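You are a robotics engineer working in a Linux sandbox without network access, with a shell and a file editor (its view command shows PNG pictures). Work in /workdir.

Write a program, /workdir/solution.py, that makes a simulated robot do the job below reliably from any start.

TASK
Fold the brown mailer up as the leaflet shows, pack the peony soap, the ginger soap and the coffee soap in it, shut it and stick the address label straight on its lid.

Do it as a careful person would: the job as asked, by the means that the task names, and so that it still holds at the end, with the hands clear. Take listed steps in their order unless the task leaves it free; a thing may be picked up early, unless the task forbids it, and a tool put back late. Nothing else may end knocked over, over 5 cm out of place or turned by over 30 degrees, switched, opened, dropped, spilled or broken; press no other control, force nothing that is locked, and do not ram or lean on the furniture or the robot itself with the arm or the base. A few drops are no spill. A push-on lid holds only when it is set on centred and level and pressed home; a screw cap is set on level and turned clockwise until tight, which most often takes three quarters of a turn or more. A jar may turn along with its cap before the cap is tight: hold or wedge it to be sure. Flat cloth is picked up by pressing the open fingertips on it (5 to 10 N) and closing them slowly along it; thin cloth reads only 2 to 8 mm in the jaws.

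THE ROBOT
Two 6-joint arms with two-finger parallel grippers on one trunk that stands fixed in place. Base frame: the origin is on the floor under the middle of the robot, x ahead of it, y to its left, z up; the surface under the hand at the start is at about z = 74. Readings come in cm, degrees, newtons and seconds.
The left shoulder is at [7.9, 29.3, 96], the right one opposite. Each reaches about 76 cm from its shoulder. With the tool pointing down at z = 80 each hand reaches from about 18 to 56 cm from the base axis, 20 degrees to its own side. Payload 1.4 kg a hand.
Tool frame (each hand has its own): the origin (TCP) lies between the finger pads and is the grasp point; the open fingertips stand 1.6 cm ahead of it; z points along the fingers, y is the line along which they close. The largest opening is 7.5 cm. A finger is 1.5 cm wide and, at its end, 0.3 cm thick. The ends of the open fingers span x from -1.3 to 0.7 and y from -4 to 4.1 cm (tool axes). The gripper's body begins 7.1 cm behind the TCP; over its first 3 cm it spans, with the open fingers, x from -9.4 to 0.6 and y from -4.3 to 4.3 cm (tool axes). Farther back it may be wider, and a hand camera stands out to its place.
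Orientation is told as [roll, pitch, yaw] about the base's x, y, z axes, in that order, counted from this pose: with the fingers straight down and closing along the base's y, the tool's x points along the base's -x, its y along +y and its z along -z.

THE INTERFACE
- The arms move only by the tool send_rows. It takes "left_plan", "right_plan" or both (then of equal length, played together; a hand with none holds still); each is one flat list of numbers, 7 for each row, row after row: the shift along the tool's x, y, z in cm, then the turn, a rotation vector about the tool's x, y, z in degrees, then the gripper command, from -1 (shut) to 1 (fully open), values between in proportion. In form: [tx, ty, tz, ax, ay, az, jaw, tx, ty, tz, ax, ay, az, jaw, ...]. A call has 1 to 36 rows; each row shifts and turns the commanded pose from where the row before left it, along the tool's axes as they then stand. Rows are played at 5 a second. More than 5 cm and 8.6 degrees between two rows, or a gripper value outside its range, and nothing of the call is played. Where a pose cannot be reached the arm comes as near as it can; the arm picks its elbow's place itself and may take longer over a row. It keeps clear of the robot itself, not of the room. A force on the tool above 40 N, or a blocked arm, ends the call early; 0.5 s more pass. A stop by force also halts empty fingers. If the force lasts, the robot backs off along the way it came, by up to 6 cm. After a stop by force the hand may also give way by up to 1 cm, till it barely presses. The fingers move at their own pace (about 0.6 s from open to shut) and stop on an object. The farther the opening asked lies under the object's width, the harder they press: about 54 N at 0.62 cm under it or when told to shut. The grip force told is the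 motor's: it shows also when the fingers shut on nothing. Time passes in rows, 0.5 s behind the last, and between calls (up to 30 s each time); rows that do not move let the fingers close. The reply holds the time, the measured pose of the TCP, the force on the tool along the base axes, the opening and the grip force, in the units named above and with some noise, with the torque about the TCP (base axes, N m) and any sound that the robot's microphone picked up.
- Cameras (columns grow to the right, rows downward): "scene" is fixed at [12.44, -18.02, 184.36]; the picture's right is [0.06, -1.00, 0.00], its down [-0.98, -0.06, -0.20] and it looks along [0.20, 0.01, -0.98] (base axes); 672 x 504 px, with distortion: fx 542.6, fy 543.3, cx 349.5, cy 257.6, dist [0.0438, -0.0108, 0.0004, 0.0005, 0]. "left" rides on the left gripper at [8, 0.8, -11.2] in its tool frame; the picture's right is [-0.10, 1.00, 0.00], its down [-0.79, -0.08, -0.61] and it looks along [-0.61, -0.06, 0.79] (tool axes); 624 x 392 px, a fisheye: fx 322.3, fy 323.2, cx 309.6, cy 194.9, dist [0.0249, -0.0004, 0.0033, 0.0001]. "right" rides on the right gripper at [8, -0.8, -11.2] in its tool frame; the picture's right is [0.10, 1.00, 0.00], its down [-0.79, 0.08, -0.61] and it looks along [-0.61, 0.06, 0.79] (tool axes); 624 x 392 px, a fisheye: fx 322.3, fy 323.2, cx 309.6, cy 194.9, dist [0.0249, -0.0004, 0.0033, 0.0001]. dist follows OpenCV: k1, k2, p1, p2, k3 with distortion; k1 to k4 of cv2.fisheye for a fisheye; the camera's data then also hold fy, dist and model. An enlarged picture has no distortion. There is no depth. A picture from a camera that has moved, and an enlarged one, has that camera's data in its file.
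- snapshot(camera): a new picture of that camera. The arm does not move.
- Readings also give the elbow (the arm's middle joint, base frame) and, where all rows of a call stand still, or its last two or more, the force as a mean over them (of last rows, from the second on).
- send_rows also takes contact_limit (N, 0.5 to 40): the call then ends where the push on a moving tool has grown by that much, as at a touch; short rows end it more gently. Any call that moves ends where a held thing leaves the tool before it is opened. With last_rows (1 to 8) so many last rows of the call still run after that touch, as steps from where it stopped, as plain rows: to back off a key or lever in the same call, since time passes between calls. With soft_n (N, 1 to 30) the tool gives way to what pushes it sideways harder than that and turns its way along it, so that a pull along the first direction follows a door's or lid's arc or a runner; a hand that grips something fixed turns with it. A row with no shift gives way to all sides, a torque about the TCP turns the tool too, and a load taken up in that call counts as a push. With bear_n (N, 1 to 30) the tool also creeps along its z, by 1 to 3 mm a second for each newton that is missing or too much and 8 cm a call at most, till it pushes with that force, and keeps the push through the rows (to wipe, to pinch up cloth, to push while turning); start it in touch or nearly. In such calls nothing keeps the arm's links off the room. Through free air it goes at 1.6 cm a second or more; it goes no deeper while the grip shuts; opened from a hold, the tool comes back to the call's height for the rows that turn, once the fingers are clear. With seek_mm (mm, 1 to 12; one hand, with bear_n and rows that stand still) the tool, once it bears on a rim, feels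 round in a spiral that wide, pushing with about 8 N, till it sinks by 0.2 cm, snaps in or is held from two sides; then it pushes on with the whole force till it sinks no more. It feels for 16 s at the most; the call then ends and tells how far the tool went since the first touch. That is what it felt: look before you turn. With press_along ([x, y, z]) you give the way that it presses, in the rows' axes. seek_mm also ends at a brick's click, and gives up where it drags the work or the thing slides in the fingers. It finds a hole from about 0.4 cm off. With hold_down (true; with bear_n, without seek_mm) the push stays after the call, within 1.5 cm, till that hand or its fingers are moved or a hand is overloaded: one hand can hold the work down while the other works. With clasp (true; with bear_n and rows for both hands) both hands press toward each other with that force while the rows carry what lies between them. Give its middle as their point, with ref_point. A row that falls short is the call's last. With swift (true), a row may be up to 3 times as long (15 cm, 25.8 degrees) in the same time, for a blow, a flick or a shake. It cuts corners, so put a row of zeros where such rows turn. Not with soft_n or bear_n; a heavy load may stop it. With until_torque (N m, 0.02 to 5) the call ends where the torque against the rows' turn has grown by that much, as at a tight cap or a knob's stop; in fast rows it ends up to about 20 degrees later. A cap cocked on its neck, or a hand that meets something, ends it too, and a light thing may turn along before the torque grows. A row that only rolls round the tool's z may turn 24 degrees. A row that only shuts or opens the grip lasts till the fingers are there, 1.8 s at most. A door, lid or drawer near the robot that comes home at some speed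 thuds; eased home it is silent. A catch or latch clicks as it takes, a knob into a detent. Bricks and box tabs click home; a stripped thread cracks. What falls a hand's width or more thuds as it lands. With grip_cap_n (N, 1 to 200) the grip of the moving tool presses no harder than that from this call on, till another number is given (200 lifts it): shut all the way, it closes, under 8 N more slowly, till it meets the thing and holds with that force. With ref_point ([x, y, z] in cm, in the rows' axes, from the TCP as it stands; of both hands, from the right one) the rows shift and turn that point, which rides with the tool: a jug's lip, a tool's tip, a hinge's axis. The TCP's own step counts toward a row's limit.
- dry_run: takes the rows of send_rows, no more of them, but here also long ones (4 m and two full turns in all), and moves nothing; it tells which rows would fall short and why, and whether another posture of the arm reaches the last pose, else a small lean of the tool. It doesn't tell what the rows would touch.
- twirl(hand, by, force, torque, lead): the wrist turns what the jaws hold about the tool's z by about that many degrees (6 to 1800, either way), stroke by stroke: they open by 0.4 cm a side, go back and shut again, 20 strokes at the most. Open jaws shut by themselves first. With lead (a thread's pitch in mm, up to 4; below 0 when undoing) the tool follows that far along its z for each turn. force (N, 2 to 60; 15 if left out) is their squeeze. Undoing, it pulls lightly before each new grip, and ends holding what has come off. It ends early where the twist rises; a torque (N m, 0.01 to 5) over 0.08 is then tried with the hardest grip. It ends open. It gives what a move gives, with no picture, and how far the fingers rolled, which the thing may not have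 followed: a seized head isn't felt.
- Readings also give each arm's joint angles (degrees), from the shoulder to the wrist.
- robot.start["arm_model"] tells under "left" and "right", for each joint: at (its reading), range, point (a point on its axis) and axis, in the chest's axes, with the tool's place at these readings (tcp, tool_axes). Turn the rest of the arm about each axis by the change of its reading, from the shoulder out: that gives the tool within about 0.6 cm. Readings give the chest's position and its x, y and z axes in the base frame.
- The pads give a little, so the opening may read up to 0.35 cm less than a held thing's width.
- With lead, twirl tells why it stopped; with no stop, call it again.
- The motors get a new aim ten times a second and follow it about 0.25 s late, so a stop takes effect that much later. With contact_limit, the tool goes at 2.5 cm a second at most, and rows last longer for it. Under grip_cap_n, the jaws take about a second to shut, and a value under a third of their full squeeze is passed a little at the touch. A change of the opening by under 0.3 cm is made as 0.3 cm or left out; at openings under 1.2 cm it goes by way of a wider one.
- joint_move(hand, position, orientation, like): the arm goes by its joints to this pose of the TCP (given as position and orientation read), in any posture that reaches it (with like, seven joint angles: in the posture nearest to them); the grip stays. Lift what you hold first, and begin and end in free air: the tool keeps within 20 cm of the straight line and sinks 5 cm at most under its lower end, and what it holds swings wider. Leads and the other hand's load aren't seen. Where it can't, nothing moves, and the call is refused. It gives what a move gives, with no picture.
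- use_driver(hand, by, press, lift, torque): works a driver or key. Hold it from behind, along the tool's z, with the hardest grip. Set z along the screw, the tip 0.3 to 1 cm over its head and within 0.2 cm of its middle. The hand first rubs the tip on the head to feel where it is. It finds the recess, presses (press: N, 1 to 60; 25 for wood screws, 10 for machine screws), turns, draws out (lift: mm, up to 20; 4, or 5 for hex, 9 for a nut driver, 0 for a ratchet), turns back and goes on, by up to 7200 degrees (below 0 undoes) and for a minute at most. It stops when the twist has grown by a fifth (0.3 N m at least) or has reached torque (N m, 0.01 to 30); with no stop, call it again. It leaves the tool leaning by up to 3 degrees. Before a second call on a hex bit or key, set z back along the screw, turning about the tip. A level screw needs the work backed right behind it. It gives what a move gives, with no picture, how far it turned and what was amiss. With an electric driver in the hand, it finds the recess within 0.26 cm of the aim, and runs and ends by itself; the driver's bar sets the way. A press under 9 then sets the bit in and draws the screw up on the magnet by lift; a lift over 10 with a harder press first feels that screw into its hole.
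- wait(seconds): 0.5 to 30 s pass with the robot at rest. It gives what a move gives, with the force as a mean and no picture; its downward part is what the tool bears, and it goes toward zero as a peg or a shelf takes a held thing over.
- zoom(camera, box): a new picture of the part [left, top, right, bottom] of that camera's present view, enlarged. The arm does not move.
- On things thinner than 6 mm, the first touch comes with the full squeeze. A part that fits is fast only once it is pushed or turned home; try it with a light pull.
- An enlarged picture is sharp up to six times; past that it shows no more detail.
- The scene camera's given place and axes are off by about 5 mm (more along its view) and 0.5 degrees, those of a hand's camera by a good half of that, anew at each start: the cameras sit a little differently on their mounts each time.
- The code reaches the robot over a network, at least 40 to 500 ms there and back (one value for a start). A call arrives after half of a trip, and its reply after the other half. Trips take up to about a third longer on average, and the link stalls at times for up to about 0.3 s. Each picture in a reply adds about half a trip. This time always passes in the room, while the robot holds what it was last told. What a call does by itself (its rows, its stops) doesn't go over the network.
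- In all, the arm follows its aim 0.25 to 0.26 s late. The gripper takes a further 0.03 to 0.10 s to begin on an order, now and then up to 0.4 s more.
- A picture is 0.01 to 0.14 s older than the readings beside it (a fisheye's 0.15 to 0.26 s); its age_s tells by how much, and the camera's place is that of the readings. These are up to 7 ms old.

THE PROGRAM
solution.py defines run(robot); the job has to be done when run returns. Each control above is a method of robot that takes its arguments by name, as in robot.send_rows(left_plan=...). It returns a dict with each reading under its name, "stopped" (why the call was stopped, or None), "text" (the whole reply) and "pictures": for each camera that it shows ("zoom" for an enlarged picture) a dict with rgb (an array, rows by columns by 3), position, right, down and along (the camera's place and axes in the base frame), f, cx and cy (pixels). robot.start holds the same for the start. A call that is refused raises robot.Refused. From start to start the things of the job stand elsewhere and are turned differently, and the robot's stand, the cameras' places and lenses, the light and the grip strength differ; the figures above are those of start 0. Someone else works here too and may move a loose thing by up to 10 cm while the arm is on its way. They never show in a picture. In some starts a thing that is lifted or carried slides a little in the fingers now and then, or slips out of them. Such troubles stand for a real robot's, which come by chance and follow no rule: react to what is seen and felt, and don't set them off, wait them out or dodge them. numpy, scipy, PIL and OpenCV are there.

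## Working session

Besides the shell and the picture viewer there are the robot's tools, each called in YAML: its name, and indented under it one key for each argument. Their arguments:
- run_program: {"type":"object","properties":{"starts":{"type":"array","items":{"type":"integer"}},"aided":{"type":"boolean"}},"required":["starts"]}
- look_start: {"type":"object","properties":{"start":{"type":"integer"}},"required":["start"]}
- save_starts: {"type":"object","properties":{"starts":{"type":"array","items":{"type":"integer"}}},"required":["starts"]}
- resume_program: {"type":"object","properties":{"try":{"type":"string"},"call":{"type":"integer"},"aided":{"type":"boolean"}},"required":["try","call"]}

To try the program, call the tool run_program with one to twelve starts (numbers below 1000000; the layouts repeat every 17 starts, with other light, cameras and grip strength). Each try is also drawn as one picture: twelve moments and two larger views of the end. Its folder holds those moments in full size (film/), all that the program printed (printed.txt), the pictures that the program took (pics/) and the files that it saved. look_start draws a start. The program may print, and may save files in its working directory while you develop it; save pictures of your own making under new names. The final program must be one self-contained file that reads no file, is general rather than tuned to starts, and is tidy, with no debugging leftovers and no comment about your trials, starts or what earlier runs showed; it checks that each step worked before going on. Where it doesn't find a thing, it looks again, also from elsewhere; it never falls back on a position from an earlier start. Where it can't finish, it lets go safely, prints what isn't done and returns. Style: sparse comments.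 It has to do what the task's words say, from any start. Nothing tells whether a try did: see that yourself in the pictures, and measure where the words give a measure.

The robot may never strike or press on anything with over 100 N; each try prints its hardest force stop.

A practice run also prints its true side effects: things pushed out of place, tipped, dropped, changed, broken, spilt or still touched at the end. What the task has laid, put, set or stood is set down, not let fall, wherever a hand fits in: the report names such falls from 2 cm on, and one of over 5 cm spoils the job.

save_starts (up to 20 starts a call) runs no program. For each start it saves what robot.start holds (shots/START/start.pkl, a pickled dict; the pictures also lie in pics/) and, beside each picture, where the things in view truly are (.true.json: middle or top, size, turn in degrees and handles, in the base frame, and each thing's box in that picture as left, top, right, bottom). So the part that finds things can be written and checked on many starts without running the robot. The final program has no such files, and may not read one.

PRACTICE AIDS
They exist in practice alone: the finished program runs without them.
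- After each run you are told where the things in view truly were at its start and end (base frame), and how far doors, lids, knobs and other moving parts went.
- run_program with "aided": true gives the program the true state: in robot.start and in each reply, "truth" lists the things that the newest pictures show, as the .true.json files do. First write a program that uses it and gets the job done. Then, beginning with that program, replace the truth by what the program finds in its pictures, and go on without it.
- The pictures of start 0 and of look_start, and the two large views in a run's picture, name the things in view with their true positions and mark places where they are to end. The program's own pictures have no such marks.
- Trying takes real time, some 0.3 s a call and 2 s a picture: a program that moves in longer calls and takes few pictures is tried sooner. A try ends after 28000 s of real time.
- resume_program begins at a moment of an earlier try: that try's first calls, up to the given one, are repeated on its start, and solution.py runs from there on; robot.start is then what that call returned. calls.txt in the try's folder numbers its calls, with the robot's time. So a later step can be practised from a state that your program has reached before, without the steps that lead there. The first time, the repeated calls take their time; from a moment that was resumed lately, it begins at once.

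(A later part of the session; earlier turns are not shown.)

run_program:
  starts: [48,32,19,22,27,28,20,24]
  aided: true

```text
start 48: the program ran to its end; ended at 1292 s after 537 calls; force stops 0; side effects: none; picture: runs/096_start48/film.png
truly, at the start (base frame, cm): brown mailer middle [46.9, 9.3, 74.1], turned -67.0 degrees; peony soap middle [70.5, 37.5, 75.0], turned 160.0 degrees; brown mailer inside top [47.3, 9.5, 74.3], turned -67.0 degrees; ginger soap middle [57.1, 38.4, 75.0], turned 2.0 degrees; coffee soap middle [46.6, 37.9, 75.0], turned -8.0 degrees; address label middle [43.8, -19.2, 81.6], turned -123.0 degrees; brown mailer front wall middle [38.4, 5.6, 74.1], turned to 0.0 degrees (shut 90.0, open 0.0); brown mailer right front ear middle [43.7, -6.4, 74.1], turned to -0.0 degrees (shut 90.0, open 0.0); brown mailer left front ear middle [33.3, 17.7, 74.1], turned to -0.0 degrees (shut 90.0, open 0.0); label feeder middle [48.3, -22.1, 77.7], turned -123.0 degrees; brown mailer right outer wall middle [52.6, -3.7, 74.1], turned to -0.0 degrees (shut 90.0, open 0.0); brown mailer right wall top middle [54.1, -7.2, 74.1], turned to 0.0 degrees (shut 90.0, open 0.0); brown mailer right inner wall middle [55.5, -10.5, 74.1], turned to 0.0 degrees (shut 90.0, open 0.0); brown mailer left outer wall middle [41.2, 22.4, 74.1], turned to -0.0 degrees (shut 90.0, open 0.0); brown mailer left wall top middle [39.7, 25.8, 74.1], turned to 0.0 degrees (shut 90.0, open 0.0); brown mailer left inner wall middle [38.3, 29.2, 74.1], turned to 0.0 degrees (shut 90.0, open 0.0)
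truly, at the end (base frame, cm): brown mailer middle [43.0, 7.9, 74.1], turned -88.0 degrees; address label middle [43.3, 6.7, 80.9], turned -90.0 degrees; brown mailer left wall top middle [42.7, 18.4, 81.0], turned to 86.2 degrees (shut 90.0, open 0.0); foot bung middle [44.0, -40.5, 75.7], turned -90.0 degrees; mould pipe middle [44.0, -50.0, 79.5], turned 0.0 degrees; brown mailer left outer wall middle [42.6, 18.8, 77.6], turned to 89.6 degrees (shut 90.0, open 0.0); brown mailer left inner wall middle [42.7, 18.1, 77.6], turned to 93.2 degrees (shut 90.0, open 0.0); label feeder middle [48.3, -22.1, 77.7], turned -123.0 degrees; foot bung middle [53.5, -40.5, 75.7], turned -90.0 degrees; mould pipe middle [53.5, -50.0, 79.5], turned 0.0 degrees; brown mailer lid middle [43.1, 7.9, 80.7], turned to 91.5 degrees (shut 90.0, open 0.0); brown mailer front wall middle [37.1, 7.7, 77.5], turned to 89.4 degrees (shut 90.0, open 0.0); brown mailer back wall middle [48.9, 8.1, 77.6], turned to 90.8 degrees (shut 90.0, open 0.0); brown mailer right wall top middle [43.4, -2.6, 81.0], turned to 86.8 degrees (shut 90.0, open 0.0); foot bung middle [63.0, -40.5, 75.7], turned -90.0 degrees; brown mailer right outer wall middle [43.4, -2.9, 77.6], turned to 89.6 degrees (shut 90.0, open 0.0)
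truly, parts that move: brown mailer front wall turns from 90 (shut) to 0 (open) degrees: 0 at the start, 0 to 159.2 on the way, 89.4 at the end; brown mailer right front ear turns from 90 (shut) to 0 (open) degrees: -0 at the start, -74.1 to 172 on the way, 89.8 at the end; brown mailer left front ear turns from 90 (shut) to 0 (open) degrees: -0 at the start, -74.1 to 172 on the way, 89.5 at the end; brown mailer right outer wall turns from 90 (shut) to 0 (open) degrees: -0 at the start, -0.1 to 90.4 on the way, 89.6 at the end; brown mailer right wall top turns from 90 (shut) to 0 (open) degrees: 0 at the start, -0.7 to 89.5 on the way, 86.8 at the end; brown mailer right inner wall turns from 90 (shut) to 0 (open) degrees: 0 at the start, 0 to 124.6 on the way, 92.6 at the end; brown mailer left outer wall turns from 90 (shut) to 0 (open) degrees: -0 at the start, -0.1 to 90.5 on the way, 89.6 at the end; brown mailer left wall top turns from 90 (shut) to 0 (open) degrees: 0 at the start, -0.7 to 92.2 on the way, 86.2 at the end
ALL DONE

start 32: the program ran to its end; ended at 1030 s after 425 calls; force stops 0; side effects: none; picture: runs/096_start32/film.png
truly, at the start (base frame, cm): brown mailer middle [44.3, 7.0, 74.1], turned -69.0 degrees; peony soap middle [31.3, 34.3, 75.0], turned -138.0 degrees; brown mailer inside top [44.7, 7.1, 74.3], turned -69.0 degrees; ginger soap middle [48.1, 38.3, 75.0], turned -103.0 degrees; coffee soap middle [59.6, 33.8, 75.0], turned 108.0 degrees; address label middle [36.0, -26.1, 81.6], turned -95.0 degrees; brown mailer front wall middle [35.7, 3.6, 74.1], turned to 0.0 degrees (shut 90.0, open 0.0); brown mailer right front ear middle [40.6, -8.6, 74.1], turned to -0.0 degrees (shut 90.0, open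 0.0); brown mailer left inner wall middle [36.4, 27.2, 74.1], turned to 0.0 degrees (shut 90.0, open 0.0); brown mailer left wall top middle [37.8, 23.7, 74.1], turned to 0.0 degrees (shut 90.0, open 0.0); brown mailer left front ear middle [31.0, 15.9, 74.1], turned to -0.0 degrees (shut 90.0, open 0.0); brown mailer left outer wall middle [39.1, 20.3, 74.1], turned to -0.0 degrees (shut 90.0, open 0.0); brown mailer right outer wall middle [49.6, -6.3, 74.1], turned to -0.0 degrees (shut 90.0, open 0.0); label feeder middle [41.2, -26.6, 77.7], turned -95.0 degrees; brown mailer left back ear middle [48.1, 22.6, 74.1], turned to 0.0 degrees (shut 90.0, open 0.0); brown mailer right wall top middle [50.9, -9.7, 74.1], turned to 0.0 degrees (shut 90.0, open 0.0)
truly, at the end (base frame, cm): brown mailer middle [37.2, 1.8, 74.1], turned -88.0 degrees; address label middle [37.5, 0.7, 80.9], turned -87.0 degrees; foot bung middle [34.0, -40.5, 75.7], turned -90.0 degrees; label feeder middle [41.2, -26.6, 77.7], turned -95.0 degrees; mould pipe middle [34.0, -50.0, 79.5], turned 0.0 degrees; foot bung middle [43.5, -40.5, 75.7], turned -90.0 degrees; mould pipe middle [43.5, -50.0, 79.5], turned 0.0 degrees; brown mailer left wall top middle [36.8, 12.3, 81.0], turned to 88.6 degrees (shut 90.0, open 0.0); brown mailer left outer wall middle [36.8, 12.6, 77.6], turned to 89.6 degrees (shut 90.0, open 0.0); foot bung middle [53.0, -40.5, 75.7], turned -90.0 degrees; brown mailer left inner wall middle [36.9, 11.9, 77.6], turned to 90.8 degrees (shut 90.0, open 0.0); brown mailer left lid wing middle [37.0, 10.9, 78.3], turned to 103.1 degrees (shut 90.0, open 0.0); brown mailer right wall top middle [37.6, -8.7, 81.0], turned to 87.9 degrees (shut 90.0, open 0.0); mould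 pipe middle [53.0, -50.0, 79.5], turned 0.0 degrees; brown mailer right front ear middle [34.3, -8.8, 77.4], turned to 89.5 degrees (shut 90.0, open 0.0); brown mailer right outer wall middle [37.6, -9.1, 77.6], turned to 89.6 degrees (shut 90.0, open 0.0)
truly, parts that move: brown mailer front wall turns from 90 (shut) to 0 (open) degrees: 0 at the start, 0 to 161.6 on the way, 89.4 at the end; brown mailer right front ear turns from 90 (shut) to 0 (open) degrees: -0 at the start, -78.4 to 172 on the way, 89.5 at the end; brown mailer left inner wall turns from 90 (shut) to 0 (open) degrees: 0 at the start, 0 to 123 on the way, 90.8 at the end; brown mailer left wall top turns from 90 (shut) to 0 (open) degrees: 0 at the start, -0.6 to 91.9 on the way, 88.6 at the end; brown mailer left front ear turns from 90 (shut) to 0 (open) degrees: -0 at the start, -78.4 to 172 on the way, 89.5 at the end; brown mailer left outer wall turns from 90 (shut) to 0 (open) degrees: -0 at the start, -0.1 to 90.7 on the way, 89.6 at the end; brown mailer right outer wall turns from 90 (shut) to 0 (open) degrees: -0 at the start, -0.1 to 90.4 on the way, 89.6 at the end; brown mailer left back ear turns from 90 (shut) to 0 (open) degrees: 0 at the start, 0 to 172 on the way, 89.5 at the end
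ALL DONE

start 19: the program ran to its end; ended at 549 s after 196 calls; force stops 0; side effects: none; picture: runs/096_start19/film.png
truly, at the start (base frame, cm): brown mailer middle [51.0, 20.3, 74.1], turned 159.0 degrees; peony soap middle [29.4, 47.1, 75.0], turned 10.0 degrees; brown mailer inside top [50.9, 19.9, 74.3], turned 159.0 degrees; ginger soap middle [42.0, 44.5, 75.0], turned -93.0 degrees; coffee soap middle [52.7, 40.6, 75.0], turned 83.0 degrees; address label middle [38.8, -21.5, 81.6], turned -90.0 degrees; brown mailer right lid wing middle [32.9, 7.6, 74.1], turned to 0.0 degrees (shut 90.0, open 0.0); brown mailer right inner wall middle [30.8, 28.2, 74.1], turned to 0.0 degrees (shut 90.0, open 0.0); brown mailer right wall top middle [34.3, 26.9, 74.1], turned to 0.0 degrees (shut 90.0, open 0.0); brown mailer right back ear middle [35.4, 16.6, 74.1], turned to 0.0 degrees (shut 90.0, open 0.0); brown mailer tuck flap middle [41.1, -5.0, 74.1], turned to -0.0 degrees (shut 90.0, open 0.0); brown mailer lid middle [44.3, 3.1, 74.1], turned to -0.0 degrees (shut 90.0, open 0.0); brown mailer right outer wall middle [37.7, 25.5, 74.1], turned to -0.0 degrees (shut 90.0, open 0.0); brown mailer right front ear middle [42.1, 33.6, 74.1], turned to -0.0 degrees (shut 90.0, open 0.0); brown mailer back wall middle [47.6, 11.6, 74.1], turned to -0.0 degrees (shut 90.0, open 0.0); label feeder middle [44.1, -21.5, 77.7], turned -90.0 degrees
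truly, at the end (base frame, cm): brown mailer middle [41.1, 15.1, 74.2], turned -83.0 degrees; peony soap middle [30.0, 45.9, 75.0], turned -59.0 degrees; brown mailer inside top [41.5, 15.2, 74.3], turned -83.0 degrees; ginger soap middle [40.1, 48.2, 75.0], turned -179.0 degrees; coffee soap middle [53.7, 48.3, 75.0], turned 2.0 degrees; address label middle [38.8, -21.5, 81.6], turned -90.0 degrees; brown mailer right inner wall middle [43.8, -6.0, 75.7], turned to 28.0 degrees (shut 90.0, open 0.0); brown mailer right wall top middle [43.4, -2.7, 74.2], turned to 0.3 degrees (shut 90.0, open 0.0); brown mailer right outer wall middle [42.9, 1.0, 74.1], turned to -0.0 degrees (shut 90.0, open 0.0); brown mailer right front ear middle [34.0, 1.0, 75.6], turned to 0.1 degrees (shut 90.0, open 0.0); brown mailer right back ear middle [51.8, 3.5, 75.3], turned to 25.1 degrees (shut 90.0, open 0.0); label feeder middle [44.1, -21.5, 77.7], turned -90.0 degrees; mould pipe middle [34.0, -45.0, 79.5], turned 0.0 degrees; foot bung middle [34.0, -35.5, 75.7], turned -90.0 degrees; brown mailer right lid wing middle [61.0, 5.3, 74.2], turned to 0.4 degrees (shut 90.0, open 0.0); mould pipe middle [43.5, -45.0, 79.5], turned 0.0 degrees
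truly, parts that move: brown mailer right lid wing turns from 90 (shut) to 0 (open) degrees: 0 at the start, 0 to 0.4 on the way, 0.4 at the end; brown mailer right inner wall turns from 90 (shut) to 0 (open) degrees: 0 at the start, -0.1 to 61.5 on the way, 28 at the end; brown mailer right wall top turns from 90 (shut) to 0 (open) degrees: 0 at the start, -0.9 to 1.1 on the way, 0.3 at the end; brown mailer right back ear turns from 90 (shut) to 0 (open) degrees: 0 at the start, -0.1 to 57.2 on the way, 25.1 at the end; brown mailer tuck flap turns from 90 (shut) to 0 (open) degrees: -0 at the start, -0 to 0.2 on the way, 0.2 at the end; brown mailer lid turns from 90 (shut) to 0 (open) degrees: -0 at the start, -0 to 0.1 on the way, 0 at the end; brown mailer right outer wall turns from 90 (shut) to 0 (open) degrees: -0 at the start, -0.1 to 0.2 on the way, -0 at the end; brown mailer right front ear turns from 90 (shut) to 0 (open) degrees: -0 at the start, -0 to 0.1 on the way, 0.1 at the end
<run_path>.Failed: the right inner flap would not lift

start 22: the program ran to its end; ended at 945 s after 387 calls; force stops 0; side effects: none; picture: runs/096_start22/film.png
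truly, at the start (base frame, cm): brown mailer middle [31.9, 12.1, 74.1], turned -100.0 degrees; peony soap middle [26.1, 45.3, 75.0], turned 140.0 degrees; brown mailer inside top [32.3, 12.1, 74.3], turned -100.0 degrees; ginger soap middle [38.4, 46.3, 75.0], turned -93.0 degrees; coffee soap middle [53.7, 38.0, 75.0], turned -147.0 degrees; address label middle [30.2, -21.9, 81.6], turned -96.0 degrees; brown mailer right outer wall middle [29.4, -1.9, 74.1], turned to -0.0 degrees (shut 90.0, open 0.0); brown mailer right front ear middle [20.6, 0.8, 74.1], turned to -0.0 degrees (shut 90.0, open 0.0); brown mailer left inner wall middle [35.7, 33.4, 74.1], turned to 0.0 degrees (shut 90.0, open 0.0); brown mailer right wall top middle [28.7, -5.6, 74.1], turned to 0.0 degrees (shut 90.0, open 0.0); brown mailer front wall middle [22.8, 13.8, 74.1], turned to 0.0 degrees (shut 90.0, open 0.0); brown mailer left wall top middle [35.1, 29.8, 74.1], turned to 0.0 degrees (shut 90.0, open 0.0); brown mailer right inner wall middle [28.1, -9.2, 74.1], turned to 0.0 degrees (shut 90.0, open 0.0); brown mailer right back ear middle [38.6, -2.4, 74.1], turned to 0.0 degrees (shut 90.0, open 0.0); brown mailer left outer wall middle [34.4, 26.1, 74.1], turned to -0.0 degrees (shut 90.0, open 0.0); brown mailer left front ear middle [25.2, 26.7, 74.1], turned to -0.0 degrees (shut 90.0, open 0.0)
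truly, at the end (base frame, cm): brown mailer middle [35.4, 3.4, 74.1], turned -85.0 degrees; address label middle [36.8, 1.5, 80.9], turned -86.0 degrees; mould pipe middle [29.0, -45.0, 79.5], turned 0.0 degrees; mould pipe middle [38.5, -45.0, 79.5], turned 0.0 degrees; foot bung middle [29.0, -35.5, 75.7], turned -90.0 degrees; foot bung middle [38.5, -35.5, 75.7], turned -90.0 degrees; label feeder middle [35.5, -22.7, 77.7], turned -94.0 degrees; mould pipe middle [48.0, -45.0, 79.5], turned 0.0 degrees; foot bung middle [48.0, -35.5, 75.7], turned -90.0 degrees; brown mailer left wall top middle [34.4, 13.8, 81.0], turned to 87.6 degrees (shut 90.0, open 0.0); brown mailer left outer wall middle [34.4, 14.2, 77.6], turned to 89.6 degrees (shut 90.0, open 0.0); brown mailer left inner wall middle [34.5, 13.5, 77.6], turned to 91.8 degrees (shut 90.0, open 0.0); brown mailer right wall top middle [36.3, -7.1, 81.0], turned to 88.2 degrees (shut 90.0, open 0.0); brown mailer right front ear middle [33.0, -7.4, 77.4], turned to 89.5 degrees (shut 90.0, open 0.0); brown mailer right outer wall middle [36.3, -7.5, 77.6], turned to 89.6 degrees (shut 90.0, open 0.0); brown mailer right inner wall middle [36.2, -6.7, 77.6], turned to 91.2 degrees (shut 90.0, open 0.0)
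truly, parts that move: brown mailer right outer wall turns from 90 (shut) to 0 (open) degrees: -0 at the start, -0.1 to 90.5 on the way, 89.6 at the end; brown mailer right front ear turns from 90 (shut) to 0 (open) degrees: -0 at the start, -77.6 to 172 on the way, 89.5 at the end; brown mailer left inner wall turns from 90 (shut) to 0 (open) degrees: 0 at the start, 0 to 124.9 on the way, 91.8 at the end; brown mailer right wall top turns from 90 (shut) to 0 (open) degrees: 0 at the start, -0.6 to 90.5 on the way, 88.2 at the end; brown mailer front wall turns from 90 (shut) to 0 (open) degrees: 0 at the start, 0 to 161.4 on the way, 89.4 at the end; brown mailer left wall top turns from 90 (shut) to 0 (open) degrees: 0 at the start, -0.7 to 90.8 on the way, 87.6 at the end; brown mailer right inner wall turns from 90 (shut) to 0 (open) degrees: 0 at the start, 0 to 128.9 on the way, 91.2 at the end; brown mailer right back ear turns from 90 (shut) to 0 (open) degrees: 0 at the start, 0 to 172 on the way, 89.5 at the end
ALL DONE

start 27: the program ran to its end; ended at 989 s after 429 calls; force stops 1, the hardest at 40 N; side effects: none; picture: runs/096_start27/film.png
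truly, at the start (base frame, cm): brown mailer middle [37.3, -3.3, 74.1], turned -107.0 degrees; peony soap middle [35.1, 31.4, 75.0], turned -165.0 degrees; brown mailer inside top [37.7, -3.4, 74.3], turned -107.0 degrees; ginger soap middle [59.8, 26.1, 75.0], turned -124.0 degrees; coffee soap middle [49.0, 29.2, 75.0], turned -1.0 degrees; address label middle [38.6, -40.0, 81.6], turned -86.0 degrees; brown mailer right outer wall middle [33.2, -16.9, 74.1], turned to -0.0 degrees (shut 90.0, open 0.0); brown mailer right front ear middle [24.7, -13.2, 74.1], turned to -0.0 degrees (shut 90.0, open 0.0); brown mailer right wall top middle [32.1, -20.5, 74.1], turned to 0.0 degrees (shut 90.0, open 0.0); brown mailer right inner wall middle [31.0, -24.0, 74.1], turned to 0.0 degrees (shut 90.0, open 0.0); brown mailer front wall middle [28.4, -0.6, 74.1], turned to 0.0 degrees (shut 90.0, open 0.0); brown mailer right back ear middle [42.3, -18.5, 74.1], turned to 0.0 degrees (shut 90.0, open 0.0); brown mailer back wall middle [46.2, -6.0, 74.1], turned to -0.0 degrees (shut 90.0, open 0.0); brown mailer right lid wing middle [51.4, -20.3, 74.1], turned to 0.0 degrees (shut 90.0, open 0.0); brown mailer lid middle [54.9, -8.6, 74.1], turned to -0.0 degrees (shut 90.0, open 0.0); brown mailer left front ear middle [32.3, 11.9, 74.1], turned to -0.0 degrees (shut 90.0, open 0.0)
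truly, at the end (base frame, cm): brown mailer middle [39.3, -0.3, 74.1], turned -95.0 degrees; address label middle [39.6, -1.6, 80.9], turned -95.0 degrees; label feeder middle [43.9, -39.7, 77.7], turned -86.0 degrees; foot bung middle [34.0, -50.5, 75.7], turned -90.0 degrees; foot bung middle [43.5, -50.5, 75.7], turned -90.0 degrees; brown mailer right wall top middle [38.4, -10.8, 81.0], turned to 88.5 degrees (shut 90.0, open 0.0); brown mailer left wall top middle [40.1, 10.1, 81.0], turned to 89.0 degrees (shut 90.0, open 0.0); brown mailer right outer wall middle [38.4, -11.2, 77.6], turned to 89.6 degrees (shut 90.0, open 0.0); mould pipe middle [34.0, -60.0, 79.5], turned 0.0 degrees; brown mailer left outer wall middle [40.1, 10.5, 77.6], turned to 89.6 degrees (shut 90.0, open 0.0); brown mailer right lid wing middle [38.7, -9.4, 78.2], turned to 103.1 degrees (shut 90.0, open 0.0); brown mailer left inner wall middle [40.1, 9.8, 77.6], turned to 90.4 degrees (shut 90.0, open 0.0); mould pipe middle [43.5, -60.0, 79.5], turned 0.0 degrees; foot bung middle [53.0, -50.5, 75.7], turned -90.0 degrees; mould pipe middle [53.0, -60.0, 79.5], turned 0.0 degrees; leaflet middle [68.1, -41.7, 87.3], turned -90.0 degrees
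truly, parts that move: brown mailer right outer wall turns from 90 (shut) to 0 (open) degrees: -0 at the start, -0.1 to 90.4 on the way, 89.6 at the end; brown mailer right front ear turns from 90 (shut) to 0 (open) degrees: -0 at the start, -78.8 to 172 on the way, 89.5 at the end; brown mailer right wall top turns from 90 (shut) to 0 (open) degrees: 0 at the start, -0.8 to 90.9 on the way, 88.5 at the end; brown mailer right inner wall turns from 90 (shut) to 0 (open) degrees: 0 at the start, 0 to 123.7 on the way, 90.9 at the end; brown mailer front wall turns from 90 (shut) to 0 (open) degrees: 0 at the start, 0 to 161.8 on the way, 89.4 at the end; brown mailer right back ear turns from 90 (shut) to 0 (open) degrees: 0 at the start, 0 to 172 on the way, 89.5 at the end; brown mailer back wall turns from 90 (shut) to 0 (open) degrees: -0 at the start, -0.4 to 91.1 on the way, 90.8 at the end; brown mailer right lid wing turns from 90 (shut) to 0 (open) degrees: 0 at the start, -1.5 to 172 on the way, 103.1 at the end
ALL DONE

start 28: the program ran to its end; ended at 1169 s after 442 calls; force stops 0; side effects: none; picture: runs/096_start28/film.png
truly, at the start (base frame, cm): brown mailer middle [41.2, 9.8, 74.1], turned -70.0 degrees; peony soap middle [31.4, 40.9, 75.0], turned 93.0 degrees; brown mailer inside top [41.6, 10.0, 74.3], turned -70.0 degrees; ginger soap middle [40.7, 41.7, 75.0], turned -159.0 degrees; coffee soap middle [52.2, 36.3, 75.0], turned 139.0 degrees; address label middle [36.9, -25.9, 81.6], turned -107.0 degrees; foot bung middle [34.0, -40.5, 75.7], turned -90.0 degrees; mould pipe middle [34.0, -50.0, 79.5], turned 0.0 degrees; brown mailer left inner wall middle [33.7, 30.1, 74.1], turned to 0.0 degrees (shut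 90.0, open 0.0); brown mailer left wall top middle [34.9, 26.7, 74.1], turned to 0.0 degrees (shut 90.0, open 0.0); label feeder middle [41.9, -27.5, 77.7], turned -107.0 degrees; foot bung middle [43.5, -40.5, 75.7], turned -90.0 degrees; mould pipe middle [43.5, -50.0, 79.5], turned 0.0 degrees; brown mailer left outer wall middle [36.3, 23.2, 74.1], turned to -0.0 degrees (shut 90.0, open 0.0); brown mailer left back ear middle [45.2, 25.3, 74.1], turned to 0.0 degrees (shut 90.0, open 0.0); brown mailer left front ear middle [28.1, 18.9, 74.1], turned to -0.0 degrees (shut 90.0, open 0.0)
truly, at the end (base frame, cm): brown mailer middle [36.5, 1.1, 74.1], turned -92.0 degrees; address label middle [36.7, 0.0, 80.9], turned -93.0 degrees; foot bung middle [34.0, -40.5, 75.7], turned -90.0 degrees; label feeder middle [41.9, -27.5, 77.7], turned -107.0 degrees; mould pipe middle [34.0, -50.0, 79.5], turned 0.0 degrees; foot bung middle [43.5, -40.5, 75.7], turned -90.0 degrees; mould pipe middle [43.5, -50.0, 79.5], turned 0.0 degrees; brown mailer left wall top middle [36.8, 11.6, 81.0], turned to 89.4 degrees (shut 90.0, open 0.0); brown mailer right wall top middle [36.2, -9.5, 81.0], turned to 87.5 degrees (shut 90.0, open 0.0); brown mailer left outer wall middle [36.8, 11.9, 77.6], turned to 89.6 degrees (shut 90.0, open 0.0); foot bung middle [53.0, -40.5, 75.7], turned -90.0 degrees; brown mailer left inner wall middle [36.8, 11.2, 77.6], turned to 90.0 degrees (shut 90.0, open 0.0); mould pipe middle [53.0, -50.0, 79.5], turned 0.0 degrees; brown mailer right outer wall middle [36.2, -9.8, 77.6], turned to 89.6 degrees (shut 90.0, open 0.0); brown mailer right front ear middle [32.9, -9.4, 77.4], turned to 89.5 degrees (shut 90.0, open 0.0); brown mailer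 right inner wall middle [36.2, -9.1, 77.6], turned to 91.9 degrees (shut 90.0, open 0.0)
truly, parts that move: brown mailer left inner wall turns from 90 (shut) to 0 (open) degrees: 0 at the start, 0 to 111.8 on the way, 90 at the end; brown mailer left wall top turns from 90 (shut) to 0 (open) degrees: 0 at the start, -0.6 to 92.6 on the way, 89.4 at the end; brown mailer left outer wall turns from 90 (shut) to 0 (open) degrees: -0 at the start, -0.1 to 91.7 on the way, 89.6 at the end; brown mailer left back ear turns from 90 (shut) to 0 (open) degrees: 0 at the start, 0 to 146.9 on the way, 89.5 at the end; brown mailer left front ear turns from 90 (shut) to 0 (open) degrees: -0 at the start, -78.7 to 172 on the way, 89.5 at the end; brown mailer front wall turns from 90 (shut) to 0 (open) degrees: 0 at the start, 0 to 161.7 on the way, 89.4 at the end; brown mailer right front ear turns from 90 (shut) to 0 (open) degrees: -0 at the start, -78.7 to 172 on the way, 89.5 at the end; brown mailer back wall turns from 90 (shut) to 0 (open) degrees: -0 at the start, -0.1 to 91.1 on the way, 90.9 at the end
ALL DONE

start 20: the program ran to its end; ended at 869 s after 370 calls; force stops 0; side effects: none; picture: runs/096_start20/film.png
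truly, at the start (base frame, cm): brown mailer middle [41.8, 7.2, 74.1], turned -102.0 degrees; peony soap middle [40.3, 41.7, 75.0], turned -148.0 degrees; brown mailer inside top [42.2, 7.1, 74.3], turned -102.0 degrees; ginger soap middle [63.7, 36.7, 75.0], turned 29.0 degrees; coffee soap middle [35.3, 30.9, 75.0], turned -54.0 degrees; address label middle [38.8, -25.7, 81.6], turned -98.0 degrees; foot bung middle [39.0, -40.5, 75.7], turned -90.0 degrees; mould pipe middle [39.0, -50.0, 79.5], turned 0.0 degrees; brown mailer left front ear middle [35.6, 21.9, 74.1], turned to -0.0 degrees (shut 90.0, open 0.0); label feeder middle [44.1, -26.4, 77.7], turned -98.0 degrees; foot bung middle [48.5, -40.5, 75.7], turned -90.0 degrees; mould pipe middle [48.5, -50.0, 79.5], turned 0.0 degrees; brown mailer left wall top middle [45.6, 24.7, 74.1], turned to 0.0 degrees (shut 90.0, open 0.0); brown mailer left inner wall middle [46.4, 28.3, 74.1], turned to 0.0 degrees (shut 90.0, open 0.0); brown mailer left outer wall middle [44.8, 21.1, 74.1], turned to -0.0 degrees (shut 90.0, open 0.0); brown mailer front wall middle [32.8, 9.1, 74.1], turned to 0.0 degrees (shut 90.0, open 0.0)
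truly, at the end (base frame, cm): coffee soap middle [38.3, -3.4, 75.3], turned 0.0 degrees; address label middle [37.5, 1.2, 80.9], turned -92.0 degrees; foot bung middle [39.0, -40.5, 75.7], turned -90.0 degrees; label feeder middle [44.1, -26.4, 77.7], turned -98.0 degrees; mould pipe middle [39.0, -50.0, 79.5], turned 0.0 degrees; foot bung middle [48.5, -40.5, 75.7], turned -90.0 degrees; brown mailer left wall top middle [37.4, 12.9, 80.9], turned to 91.2 degrees (shut 90.0, open 0.0); mould pipe middle [48.5, -50.0, 79.5], turned 0.0 degrees; brown mailer left outer wall middle [37.4, 13.2, 77.6], turned to 89.6 degrees (shut 90.0, open 0.0); brown mailer left inner wall middle [37.4, 12.5, 77.6], turned to 88.2 degrees (shut 90.0, open 0.0); brown mailer right wall top middle [37.6, -8.2, 81.0], turned to 88.9 degrees (shut 90.0, open 0.0); brown mailer right outer wall middle [37.6, -8.5, 77.6], turned to 89.6 degrees (shut 90.0, open 0.0); brown mailer right front ear middle [34.3, -8.2, 77.4], turned to 89.5 degrees (shut 90.0, open 0.0); foot bung middle [58.0, -40.5, 75.7], turned -90.0 degrees; brown mailer right inner wall middle [37.6, -7.8, 77.6], turned to 90.5 degrees (shut 90.0, open 0.0); brown mailer right lid wing middle [37.7, -6.8, 78.2], turned to 103.1 degrees (shut 90.0, open 0.0)
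truly, parts that move: brown mailer left front ear turns from 90 (shut) to 0 (open) degrees: -0 at the start, -78.7 to 172 on the way, 89.5 at the end; brown mailer left wall top turns from 90 (shut) to 0 (open) degrees: 0 at the start, -0.6 to 94.5 on the way, 91.2 at the end; brown mailer left inner wall turns from 90 (shut) to 0 (open) degrees: 0 at the start, 0 to 122.6 on the way, 88.2 at the end; brown mailer left outer wall turns from 90 (shut) to 0 (open) degrees: -0 at the start, -0.1 to 90.5 on the way, 89.6 at the end; brown mailer front wall turns from 90 (shut) to 0 (open) degrees: 0 at the start, 0 to 161.7 on the way, 89.4 at the end; brown mailer right inner wall turns from 90 (shut) to 0 (open) degrees: 0 at the start, 0 to 125 on the way, 90.5 at the end; brown mailer right wall top turns from 90 (shut) to 0 (open) degrees: 0 at the start, -0.6 to 91 on the way, 88.9 at the end; brown mailer right outer wall turns from 90 (shut) to 0 (open) degrees: -0 at the start, -0.1 to 90.4 on the way, 89.6 at the end
ALL DONE

start 24: the program ran to its end; ended at 967 s after 434 calls; force stops 0; side effects: none; picture: runs/096_start24/film.png
truly, at the start (base frame, cm): brown mailer middle [41.6, 1.4, 74.1], turned -86.0 degrees; peony soap middle [32.1, 31.6, 75.0], turned -152.0 degrees; brown mailer inside top [42.0, 1.4, 74.3], turned -86.0 degrees; ginger soap middle [64.1, 34.7, 75.0], turned 90.0 degrees; coffee soap middle [45.1, 31.7, 75.0], turned -13.0 degrees; address label middle [32.9, -31.5, 81.6], turned -106.0 degrees; brown mailer front wall middle [32.3, 0.7, 74.1], turned to 0.0 degrees (shut 90.0, open 0.0); brown mailer right front ear middle [33.4, -12.4, 74.1], turned to -0.0 degrees (shut 90.0, open 0.0); brown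 mailer left inner wall middle [40.0, 23.0, 74.1], turned to 0.0 degrees (shut 90.0, open 0.0); brown mailer left wall top middle [40.2, 19.3, 74.1], turned to 0.0 degrees (shut 90.0, open 0.0); brown mailer left front ear middle [31.5, 13.8, 74.1], turned to -0.0 degrees (shut 90.0, open 0.0); brown mailer left outer wall middle [40.5, 15.6, 74.1], turned to -0.0 degrees (shut 90.0, open 0.0); brown mailer right outer wall middle [42.6, -12.8, 74.1], turned to -0.0 degrees (shut 90.0, open 0.0); brown mailer right wall top middle [42.9, -16.5, 74.1], turned to 0.0 degrees (shut 90.0, open 0.0); brown mailer left back ear middle [49.7, 15.2, 74.1], turned to 0.0 degrees (shut 90.0, open 0.0); brown mailer right inner wall middle [43.2, -20.2, 74.1], turned to 0.0 degrees (shut 90.0, open 0.0)
truly, at the end (base frame, cm): coffee soap middle [42.1, -6.3, 75.3], turned -3.0 degrees; address label middle [32.9, -31.5, 81.6], turned -106.0 degrees; brown mailer left wall top middle [41.8, 9.7, 81.0], turned to 86.8 degrees (shut 90.0, open 0.0); brown mailer right wall top middle [41.3, -11.3, 81.0], turned to 88.1 degrees (shut 90.0, open 0.0); brown mailer left lid wing middle [41.4, 8.3, 79.4], turned to 103.1 degrees (shut 90.0, open 0.0); brown mailer right lid wing middle [41.0, -9.7, 79.5], turned to 108.8 degrees (shut 90.0, open 0.0); brown mailer left outer wall middle [41.8, 10.1, 77.6], turned to 89.6 degrees (shut 90.0, open 0.0); brown mailer right outer wall middle [41.2, -11.6, 77.6], turned to 89.6 degrees (shut 90.0, open 0.0); brown mailer lid middle [41.6, -0.8, 81.9], turned to 79.9 degrees (shut 90.0, open 0.0); brown mailer tuck flap middle [35.9, -0.7, 79.7], turned to 98.2 degrees (shut 90.0, open 0.0); label feeder middle [38.0, -32.9, 77.7],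 turned -106.0 degrees; brown mailer front wall middle [35.6, -0.6, 77.5], turned to 89.4 degrees (shut 90.0, open 0.0); brown mailer back wall middle [47.4, -0.9, 77.6], turned to 90.9 degrees (shut 90.0, open 0.0); foot bung middle [43.5, -45.5, 75.7], turned -90.0 degrees; foot bung middle [34.0, -45.5, 75.7], turned -90.0 degrees; foot bung middle [53.0, -45.5, 75.7], turned -90.0 degrees
truly, parts that move: brown mailer front wall turns from 90 (shut) to 0 (open) degrees: 0 at the start, 0 to 161.6 on the way, 89.4 at the end; brown mailer right front ear turns from 90 (shut) to 0 (open) degrees: -0 at the start, -78.3 to 172 on the way, 89.5 at the end; brown mailer left inner wall turns from 90 (shut) to 0 (open) degrees: 0 at the start, 0 to 121.2 on the way, 92.5 at the end; brown mailer left wall top turns from 90 (shut) to 0 (open) degrees: 0 at the start, -0.6 to 91 on the way, 86.8 at the end; brown mailer left front ear turns from 90 (shut) to 0 (open) degrees: -0 at the start, -78.3 to 172 on the way, 89.5 at the end; brown mailer left outer wall turns from 90 (shut) to 0 (open) degrees: -0 at the start, -0.1 to 90.5 on the way, 89.6 at the end; brown mailer right outer wall turns from 90 (shut) to 0 (open) degrees: -0 at the start, -0.1 to 90.4 on the way, 89.6 at the end; brown mailer right wall top turns from 90 (shut) to 0 (open) degrees: 0 at the start, -0.6 to 90.6 on the way, 88.1 at the end
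<run_path>.Failed: the lid is not shut
```

```bash
cd /workdir; cut -c1-200 runs/096_start19/log.txt | awk '/right inner flap/{p=1} p' | head -40; echo ------; cut -c1-260 runs/096_start24/log.txt | awk '/lid is not tucked/{p=1} p' | head -70
```

```text
* the right inner flap would not lift way 5 ease 14 at [44.06 16.38 5.31] M[-1.9 -0.6] 2  
  look138 0.10 [44.  16.4  5.2] [-1.8 -0.9  1.8] rbe32/25
  look138 0.17 [46.  15.   4.8] [-3.8  0.5  2.2] rbe32/25
seek 0.19 0.19 M[-3.8 0.8] 2  
== call 138 t380 NOT DONE
plan [[36.0, 6.0, 5.0], [37.5, 12.0, -10.0], [39.0, 24.0, 5.0], [43.5, 16.0, 5.0]] M[-3.8 0.8] 2  
  look141 0.04 [46.  15.   4.9] [-3.8  0.5  2.1] rbe32/25
  look141 0.85 [42.1 15.8  5.6] [ 0.1 -0.3  1.4] rbe31/25
seek 0.58 0.81 M[ 0.1 -0.3] 1  
plan M[ 0.1 -0.3] 1  
* the right inner flap would not lift way 5 ease 13 at [42.1 15.78 5.61] M[ 0.1 -0.3] 1  
  look144 0.03 [42.1 15.8  5.6] [ 0.1 -0.3  1.4] rbe31/25
  look144 0.22 [44.2 15.   5.2] [-2.   0.5  1.8] rbe31/25
seek 0.24 0.24 M[-1.9 0.7] 2  
== call 144 t402 NOT DONE
plan M[-1.9 0.7] 2  
* the right inner flap would not lift way 5 ease 9 at [44.16 14.95 5.2 ] M[-1.9 0.7] 2  
  look146 0.15 [44.1 14.9  5.3] [-1.9  0.5  1.7] rbe31/25
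  look146 0.07 [49.  13.8 -7.3] [-6.8  1.6 14.3] rbe31/25
seek 0.18 0.21 M[-1.9 0.7] 2  
clamp l[ -0.1 -21.5 1.2] e[-0.1 0.3 1.1][0. 0. 1.] x[ 1. -1. -17.] w6.0 M[-1.9 0.6] 2  
rolled l[ -0.6 -19.3 2.7] e[-0.6 0.7 -0.3][ 0. 3. -0.] x[ 2. -3. -12.] w4.8 M[-1.9 0.4] 2  
  look154 0.09 [44.3 14.   7.3] [-1.4  0.3 -0.3] ri15/1 rbe31/25
  look154 0.14 [49.5 14.9 -7.6] [-6.6 -0.6 14.6] ri18/1 rbe31/25
seek 0.23 0.23 M[-6.5 -1.4] 15  
== call 154 t427 NOT DONE
plan M[-6.5 -1.4] 15  
* the right inner flap would not lift way 5 ease 11 at [49.5 14.86 -7.6 ] M[-6.5 -1.4] 15  
  look156 0.21 [49.5 14.9 -7.6] [-6.6 -0.6 14.6] ri17/1 rbe31/25
  look156 0.24 [49.5 14.7 -6.8] [-6.6 -0.4 13.8] ri18/1 rbe31/25
seek 0.23 0.23 M[-6.5 -1.2] 14  
clamp l[ -0.1 -22.4 1.4] e[-0.1 -0.5 1.2][-2. 0. 0.] x[ 1. 0. -17.] w6.0 M[-6.4 -1.5] 15  
rolled l[ -0.5 -20.3 2.9] e[-0.5 -0.3 -0.1][-0. 1. -1.] x[ -0. 1. -10.] w4.8 M[-6.4 -1.5] 15  
  look164 0.23 [49.3 14.2 -4.5] [-6.  -0.3 13.5] ri18/1 rbe31/25
  look164 0.30 [48.4 13.9 -1. ] [-5.1 -0.  10. ] ri13/1 rbe31/25
seek 0.25 0.25 M[-5.1 -0.1] 10  
== call 164 t452 NOT DONE
plan [[36.0, 6.0, 5.0], [37.5, 12.0, -10.0], [39.0, 24.0, 5.0], [43.5, 16.0, 5.0]] M[-5.1 -0.1] 10  
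  look167 0.78 [43.3 14.3  7.7] [ 0.  -0.4  1.3] rbe30/25 ri12/1
seek 0.38 0.88 M[-0. -0.4] 1  
------
* the lid is not tucked in way 0 ease 11 at [39.01 -1.24 -3.01] M[ 0.2 -0. ] 0  
  look344 0.68 [39.2 -1.3 -2.7] [ 0.  -0.  -0.3] 
seek 1.61 1.61 M[ 0. -0.] -0  
turned l[ 3.7 10.8 13. ] e[-0.3 0.1 -0.2][-0. 1. 2.] x[ 2. -2. -2.] w0.2 g59 r[ 5.9 8.2 13.8] e[ 0.1 0. -0.2][0. 0. 0.] x[ 0. 0. -7.] w0.2 g59 M[0. 0.2] -0 lw66 
start l[ 3.4 12.3 14.2] e[0.1 0.2 0.2][ 0. 0. -0.] x[ 1. -2. -1.] w3.9 r[ 5.6 8.2 13.9] e[ 0.1 0. -0.2][0. 0. 0.] x[ 0. 0. -7.] w0.2 g59 M[0. 0.2] -0 lw64 
swept l[ 4.9 6.5 14.2] e[-0.4 0.2 0.2][-0. 1. -0.] x[ 1. -1. -1.] w0.7 g48 r[ 5.5 8.2 13.8] e[-0. 0. -0.2][ 0. 0. -0.] x[-0. 1. -7.] w0.2 g59 M[0. 0.1] -0 lw172 
turned l[ 5.5 5.9 14.1] e[-0.3 -0.4 0. ][-0. 1. -1.] x[ 1. 2. -7.] w0.7 g47 r[ 4.2 11.1 13.1] e[0.3 0.4 0. ][-0. -0. 3.] x[ 1. -2. -2.] w0.2 g59 M[ 0.3 -0.7] 2 rw69 
start l[ 5.1 5.9 14.1] e[-0.3 -0.4 0. ][-0. 1. -1.] x[ 1. 2. -7.] w0.7 g46 r[ 7.5 12.2 13. ] e[ 0. 0.1 -0.2][ 1. -0. -0.] x[ 0. -1. 0.] w3.9 M[ 0.3 -0.7] 2 rw65 
swept l[ 5. 6.1 14. ] e[-0.4 -0.2 -0. ][-0. 1. -1.] x[ 0. 1. -8.] w0.7 g46 r[ 6.2 6.8 13.3] e[-0.1 0.5 0. ][ 0. -0. -0.] x[ 2. -4. -1.] w0.7 g50 M[ 0.2 -0.5] 1 rw172 
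turned l[ 4.1 0.8 18.6] e[ 0. 0.3 -0.2][0. 0. 0.] x[-4. 3. -2.] w0.2 g59 M[ 0.3 -0.1] -1 tilt1 z74.3 lw104 L2 T78 
== call 373 t860 tuck
  look375 0.66 [38.9 -1.8 -3.4] [ 0.6  0.4 -0.6] T45/39
start l[ 5. 0.9 22. ] e[ 0. -0.1 -0.1][ 0. -0. 0.] x[-0. 1. 2.] w3.9 M[0.7 0.5] -1 T39 
t69 l[ 2.8 1.2 19.8] e[ 0.2 0.2 -0.1][ 0. -1. 0.] x[-2. 1. -2.] w5.2 r[ 6.7 6.1 13.1] e[ 0.1 0.4 -0.2][-0. 0. 0.] x[ 2. -2. -5.] w0.6 g48 M[0.7 0.5] -1 T72 
t92 l[ 2.5 1.1 17.3] e[ 0.5 0.1 -1.1][ 2. -1. -0.] x[-0. 1. -4.] w5.8 r[ 6.5 6. 13.3] e[-0.1 0.3 0. ][-0. -0. -0.] x[ 0. -2. -5.] w0.6 g48 M[0.7 0.5] -1 T108 
  !! 381 |stopped in row 6 (left hand): the held thing left the tool; the commanded pose is now the measured one
t116 l[ 2.7 1.5 16.8] e[ 0.4 0.5 -0. ][ 1. -1. 0.] x[-1. -1. -7.] w3.3 g2 r[ 6.1 6. 13.1] e[-0.5 0.3 -0.1][-0. -1. -1.] x[ 2. -3. -6.] w0.6 g49 M[0.7 0.6] -1 L4 rt89 T115 
  look383 0.35 [39.  -1.4 -2.1] [ 0.6  0.1 -1.9] L-2/4
== call 383 t873 corner
corner l[ 2.1 1. 16.7] e[-0.1 0.5 -0.2][1. 0. 0.] x[-0. -1. -7.] w3.3 g6 M[0.6 0.1] -2 L6 rw105 
stop r[9.1 1.3 3.7] e[ 0.2 0.2 -0.2][ 1. -0. 0.] x[-0. -1. 0.] w5.0 M[0.6 0. ] -2 B91 L23 
low44 l[-2.9 1.4 12.7] e[0.7 0.4 0.8][ 1. -2. 1.] x[ 5. -3. -8.] w4.0 g13 r[6.3 1.7 4.3] e[-0.2 0.2 -0.2][1. 1. 0.] x[-4. -1. -0.] w4.9 M[0.6 0. ] -2 F90 L38 
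low56 l[-4. 1.5 10.5] e[0.4 0.5 0.7][ 1. -1. 1.] x[ 7. -5. -9.] w3.8 g7 r[6.2 1.7 4.3] e[-0.2 0.2 -0.2][1. 1. 0.] x[-4. -1. -0.] w4.9 M[0.6 0. ] -2 L53 
low66 l[-4.6 1.5 8. ] e[0.1 0.5 0. ][ 2. -1. 1.] x[ 8. -4. -7.] w3.8 g5 r[6.3 1.7 4.3] e[-0.2 0.2 -0.2][1. 1. 0.] x[-5. -1. -0.] w4.9 M[0.6 0. ] -2 L69 
opened l[-0.6 1.5 9.8] e[1.3 0.5 0.2][ 1. -2. 2.] x[-3. 0. -3.] w6.8 M[-0.6 0.2] 0 F88 L64 T104 
  !! 393 |stopped in row 10 (left hand): the arm was blocked (hand on something outside); the commanded pose is now the measured one
pressed l[-0.6 1. 8.4] e[ 0.2 -0.1 0.2][-0. -0. 0.] x[ 0. -0. -1.] w7.2 M[-0.9 0.3] 0 L78 rw103 T99 
  look400 0.69 [37.5 -1.1 -1.2] [0.5 0.  0.2] 
seek 1.42 1.42 M[0.5 0. ] 0  
== call 400 t907 ok
plan M[0.5 0. ] 0  
* the lid is not shut way 0 ease 14 at [37.48 -1.12 -1.2 ] M[0.5 0. ] 0  
  !! 402 |stopped in row 10 (left hand): the arm was blocked (hand on something outside); the commanded pose is now the measured one
pressed l[-0.9 0.1 8.8] e[ 0.3 -0.2 0.3][-1. -1. -0.] x[ 0. -0. -1.] w7.2 M[ 1.2 -0.8] -1 rw105 
  look408 0.67 [38.2 -1.9 -1.5] [ 0.5 -0.  -0.5] rw102/105 li90/92
seek 1.17 1.17 M[ 0.5 -0. ] -1  
== call 408 t922 NOT DONE
plan M[ 0.5 -0. ] -1  
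* the lid is not shut way 1 ease 14 at [38.2 -1.85 -1.5 ] M[ 0.5 -0. ] -1  
  !! 410 |right hand out of reach, approached as far as the arm can: row 8 (row 8: the arm would meet the robot's body; short by 0.8 cm and 2.0 degrees) |stopped in row 9 (right hand): the arm was blocked (hand on something outside); the commanded pose is now 
pressed r[-0.9 -0.3 8.7] e[0.1 0. 0. ][-0. 0. 0.] x[ 0. -0. -1.] w7.2 M[1.7 1. ] -1  
  look417 0.69 [39.3 -0.9 -1.7] [ 0.6  0.  -0.3] rw102/106 li90/92
seek 1.34 1.34 M[0.6 0.1] -0  
== call 417 t936 NOT DONE
plan M[0.6 0.1] -0  
* the lid is not shut way 0 ease 14 at [39.3 -0.93 -1.73] M[0.6 0.1] -0  
  !! 419 |stopped in row 11 (left hand): the arm was blocked (hand on something outside); the commanded pose is now the measured one
pressed l[-0.9 0.1 8.6] e[ 0.4 -0.1 0.3][-1. -1. 0.] x[ 0. -0. -1.] w7.2 M[ 1.3 -0.6] 1 rw108 
  look425 0.70 [40.1 -1.6 -1.2] [ 0.5 -0.   0.2] lt90/87 rw102/107 li90/92
seek 1.17 1.17 M[ 0.5 -0. ] 0 ri91 
== call 425 t951 NOT DONE
plan M[ 0.5 -0. ] 0  
* the lid is not shut way 1 ease 14 at [40.09 -1.58 -1.19] M[ 0.5 -0. ] 0  
  !! 427 |right hand out of reach, approached as far as the arm can: row 9 (row 9: the arm would meet the robot's body; short by 0.9 cm and 2.0 degrees) |stopped in row 10 (right hand): the arm was blocked (hand on something outside); the commanded pose is now
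pressed r[-1. 0.2 8.5] e[0.1 0.1 0. ][-0. 0. 0.] x[ 0. -0. -1.] w7.2 M[1.4 0.8] 0 L80 
  look434 0.69 [41.  -0.8 -1.3] [0.5 0.  0.3] lt90/87 rw102/109 li90/92
seek 1.33 1.33 M[0.5 0.1] 0 li92 
== call 434 t966 NOT DONE
Traceback (most recent call last):
  File "solution.py", line 2871, in run
    work(job,tasks)
    ~~~~^^^^^^^^^^^
  File "solution.py", line 2693, in work
    raise Failed(task.trouble)
<run_path>.Failed: the lid is not shut

<run_path>.Failed: the lid is not shut
```

```bash
cd /workdir && for r in runs/09[56]*; do echo "$r: $(grep -c 'NOT DONE' $r/log.txt) retries: $(grep -B30 'NOT DONE' $r/log.txt | grep '^\*\|NOT DONE' | grep -B1 'NOT DONE' | grep '^\*' | cut -c7-28 | tr '\n' ';')"; grep -h '^pressed\|^stuck' $r/log.txt | cut -c1-150; done
```

```text
runs/095_start17: 1 retries: peony soap is not pack;
pressed l[-3.2 2.7 5.9] e[-0.9 1.7 -0.8][4. 2. 2.] x[ 2. -3. -24.] w7.2 M[-0.3 -0.1] -0 L92 T88 
stuck [ 0.13 -1.08 1.45] 1.00 M[ 1. -0.2] 0  
runs/095_start21: 0 retries: 
pressed l[-1.4 1.3 7.1] e[0.2 0. 0.1][-0. -0. -0.] x[ 1. -1. -1.] w7.2 M[0.6 0.1] 1 L92 T88 
stuck [ 0.44 -1.1 -1.7 ] 1.00 M[0.8 0.4] -0  
runs/095_start23: 0 retries: 
pressed l[-3.2 3. 5.8] e[-0.9 2. -0.9][4. 2. 2.] x[ 1. -3. -24.] w7.2 M[ 0.1 -0.3] -2 L92 T88 
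stuck [ 0.63 -1.19 -1.07] 1.00 M[ 0.4 -0.2] 1  
runs/095_start31: 9 retries: left front ear would n;peony soap is not pack;coffee soap is not pac;coffee soap is not pac;coffee soap is not pac;coffee soap is not pac;coffee soap is not pac;coffee soap is not pac;coffee soap is not pac;
runs/096_start19: 8 retries: right back ear flap wo;right inner flap would;right inner flap would;right inner flap would;right inner flap would;right inner flap would;right inner flap would;right inner flap would;
runs/096_start20: 0 retries: 
pressed l[-2.5 2.8 6. ] e[-0.3 1.8 -0.7][4. 1. 2.] x[ 1. -3. -24.] w7.3 M[-1.6 0.1] 1 L92 T88 
stuck [ 0.18 -1.09 -2.09] 1.00 M[ 0.6 -0.2] -0  
runs/096_start22: 0 retries: 
pressed l[-2.5 2.1 6.9] e[ 0.7 -0. 0.5][-0. -1. 0.] x[ 0. -1. -2.] w7.2 M[-0.1 0.3] 0 L92 T88 
stuck [ 1.42 -1.9 -0.93] 1.00 M[0.8 0.1] 0  
runs/096_start24: 5 retries: left front ear would n;lid is not shut way 0 ;lid is not shut way 1 ;lid is not shut way 0 ;lid is not shut way 1 ;
pressed l[-0.6 1. 8.4] e[ 0.2 -0.1 0.2][-0. -0. 0.] x[ 0. -0. -1.] w7.2 M[-0.9 0.3] 0 L78 rw103 T99 
pressed l[-0.9 0.1 8.8] e[ 0.3 -0.2 0.3][-1. -1. -0.] x[ 0. -0. -1.] w7.2 M[ 1.2 -0.8] -1 rw105 
pressed r[-0.9 -0.3 8.7] e[0.1 0. 0. ][-0. 0. 0.] x[ 0. -0. -1.] w7.2 M[1.7 1. ] -1  
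pressed l[-0.9 0.1 8.6] e[ 0.4 -0.1 0.3][-1. -1. 0.] x[ 0. -0. -1.] w7.2 M[ 1.3 -0.6] 1 rw108 
pressed r[-1. 0.2 8.5] e[0.1 0.1 0. ][-0. 0. 0.] x[ 0. -0. -1.] w7.2 M[1.4 0.8] 0 L80 
runs/096_start27: 2 retries: front flap would not l;ginger soap is not pac;
pressed l[-2.6 2.8 5.9] e[-0.3 1.8 -0.8][4. 1. 2.] x[ 1. -3. -24.] w7.2 M[0.2 0.1] -1 L92 T88 
stuck [ 0.72 -1.15 -0.69] 1.00 M[ 0.7 -0. ] 0  
runs/096_start28: 1 retries: front flap would not l;
pressed l[-2.5 1.8 7. ] e[ 0.9 -0.4 1. ][-1. -2. 0.] x[ 2. -2. -5.] w7.2 M[-0.9 -0.7] -5 L92 T88 
stuck [ 0.47 -1.06 -1.24] 1.00 M[0.3 0.3] -1  
runs/096_start32: 1 retries: front flap would not l;
pressed l[-2.7 2.4 7. ] e[ 0.8 -0.5 1.1][-1. -2. 0.] x[ 2. -3. -6.] w7.2 M[-0.4 0.5] -2 L92 T88 
stuck [ 0.52 -0.99 0.99] 1.00 M[0.7 0.2] -0  
runs/096_start48: 1 retries: front flap would not l;
pressed l[-3.7 2.4 5.8] e[-1.4 1.4 -0.9][3. 3. 1.] x[ 2. -3. -24.] w7.2 M[-1. 0.7] 0 L92 T88 
stuck [ 0.67 -1.88 -2.15] 1.00 M[-0.3 -1.1] -1  
```

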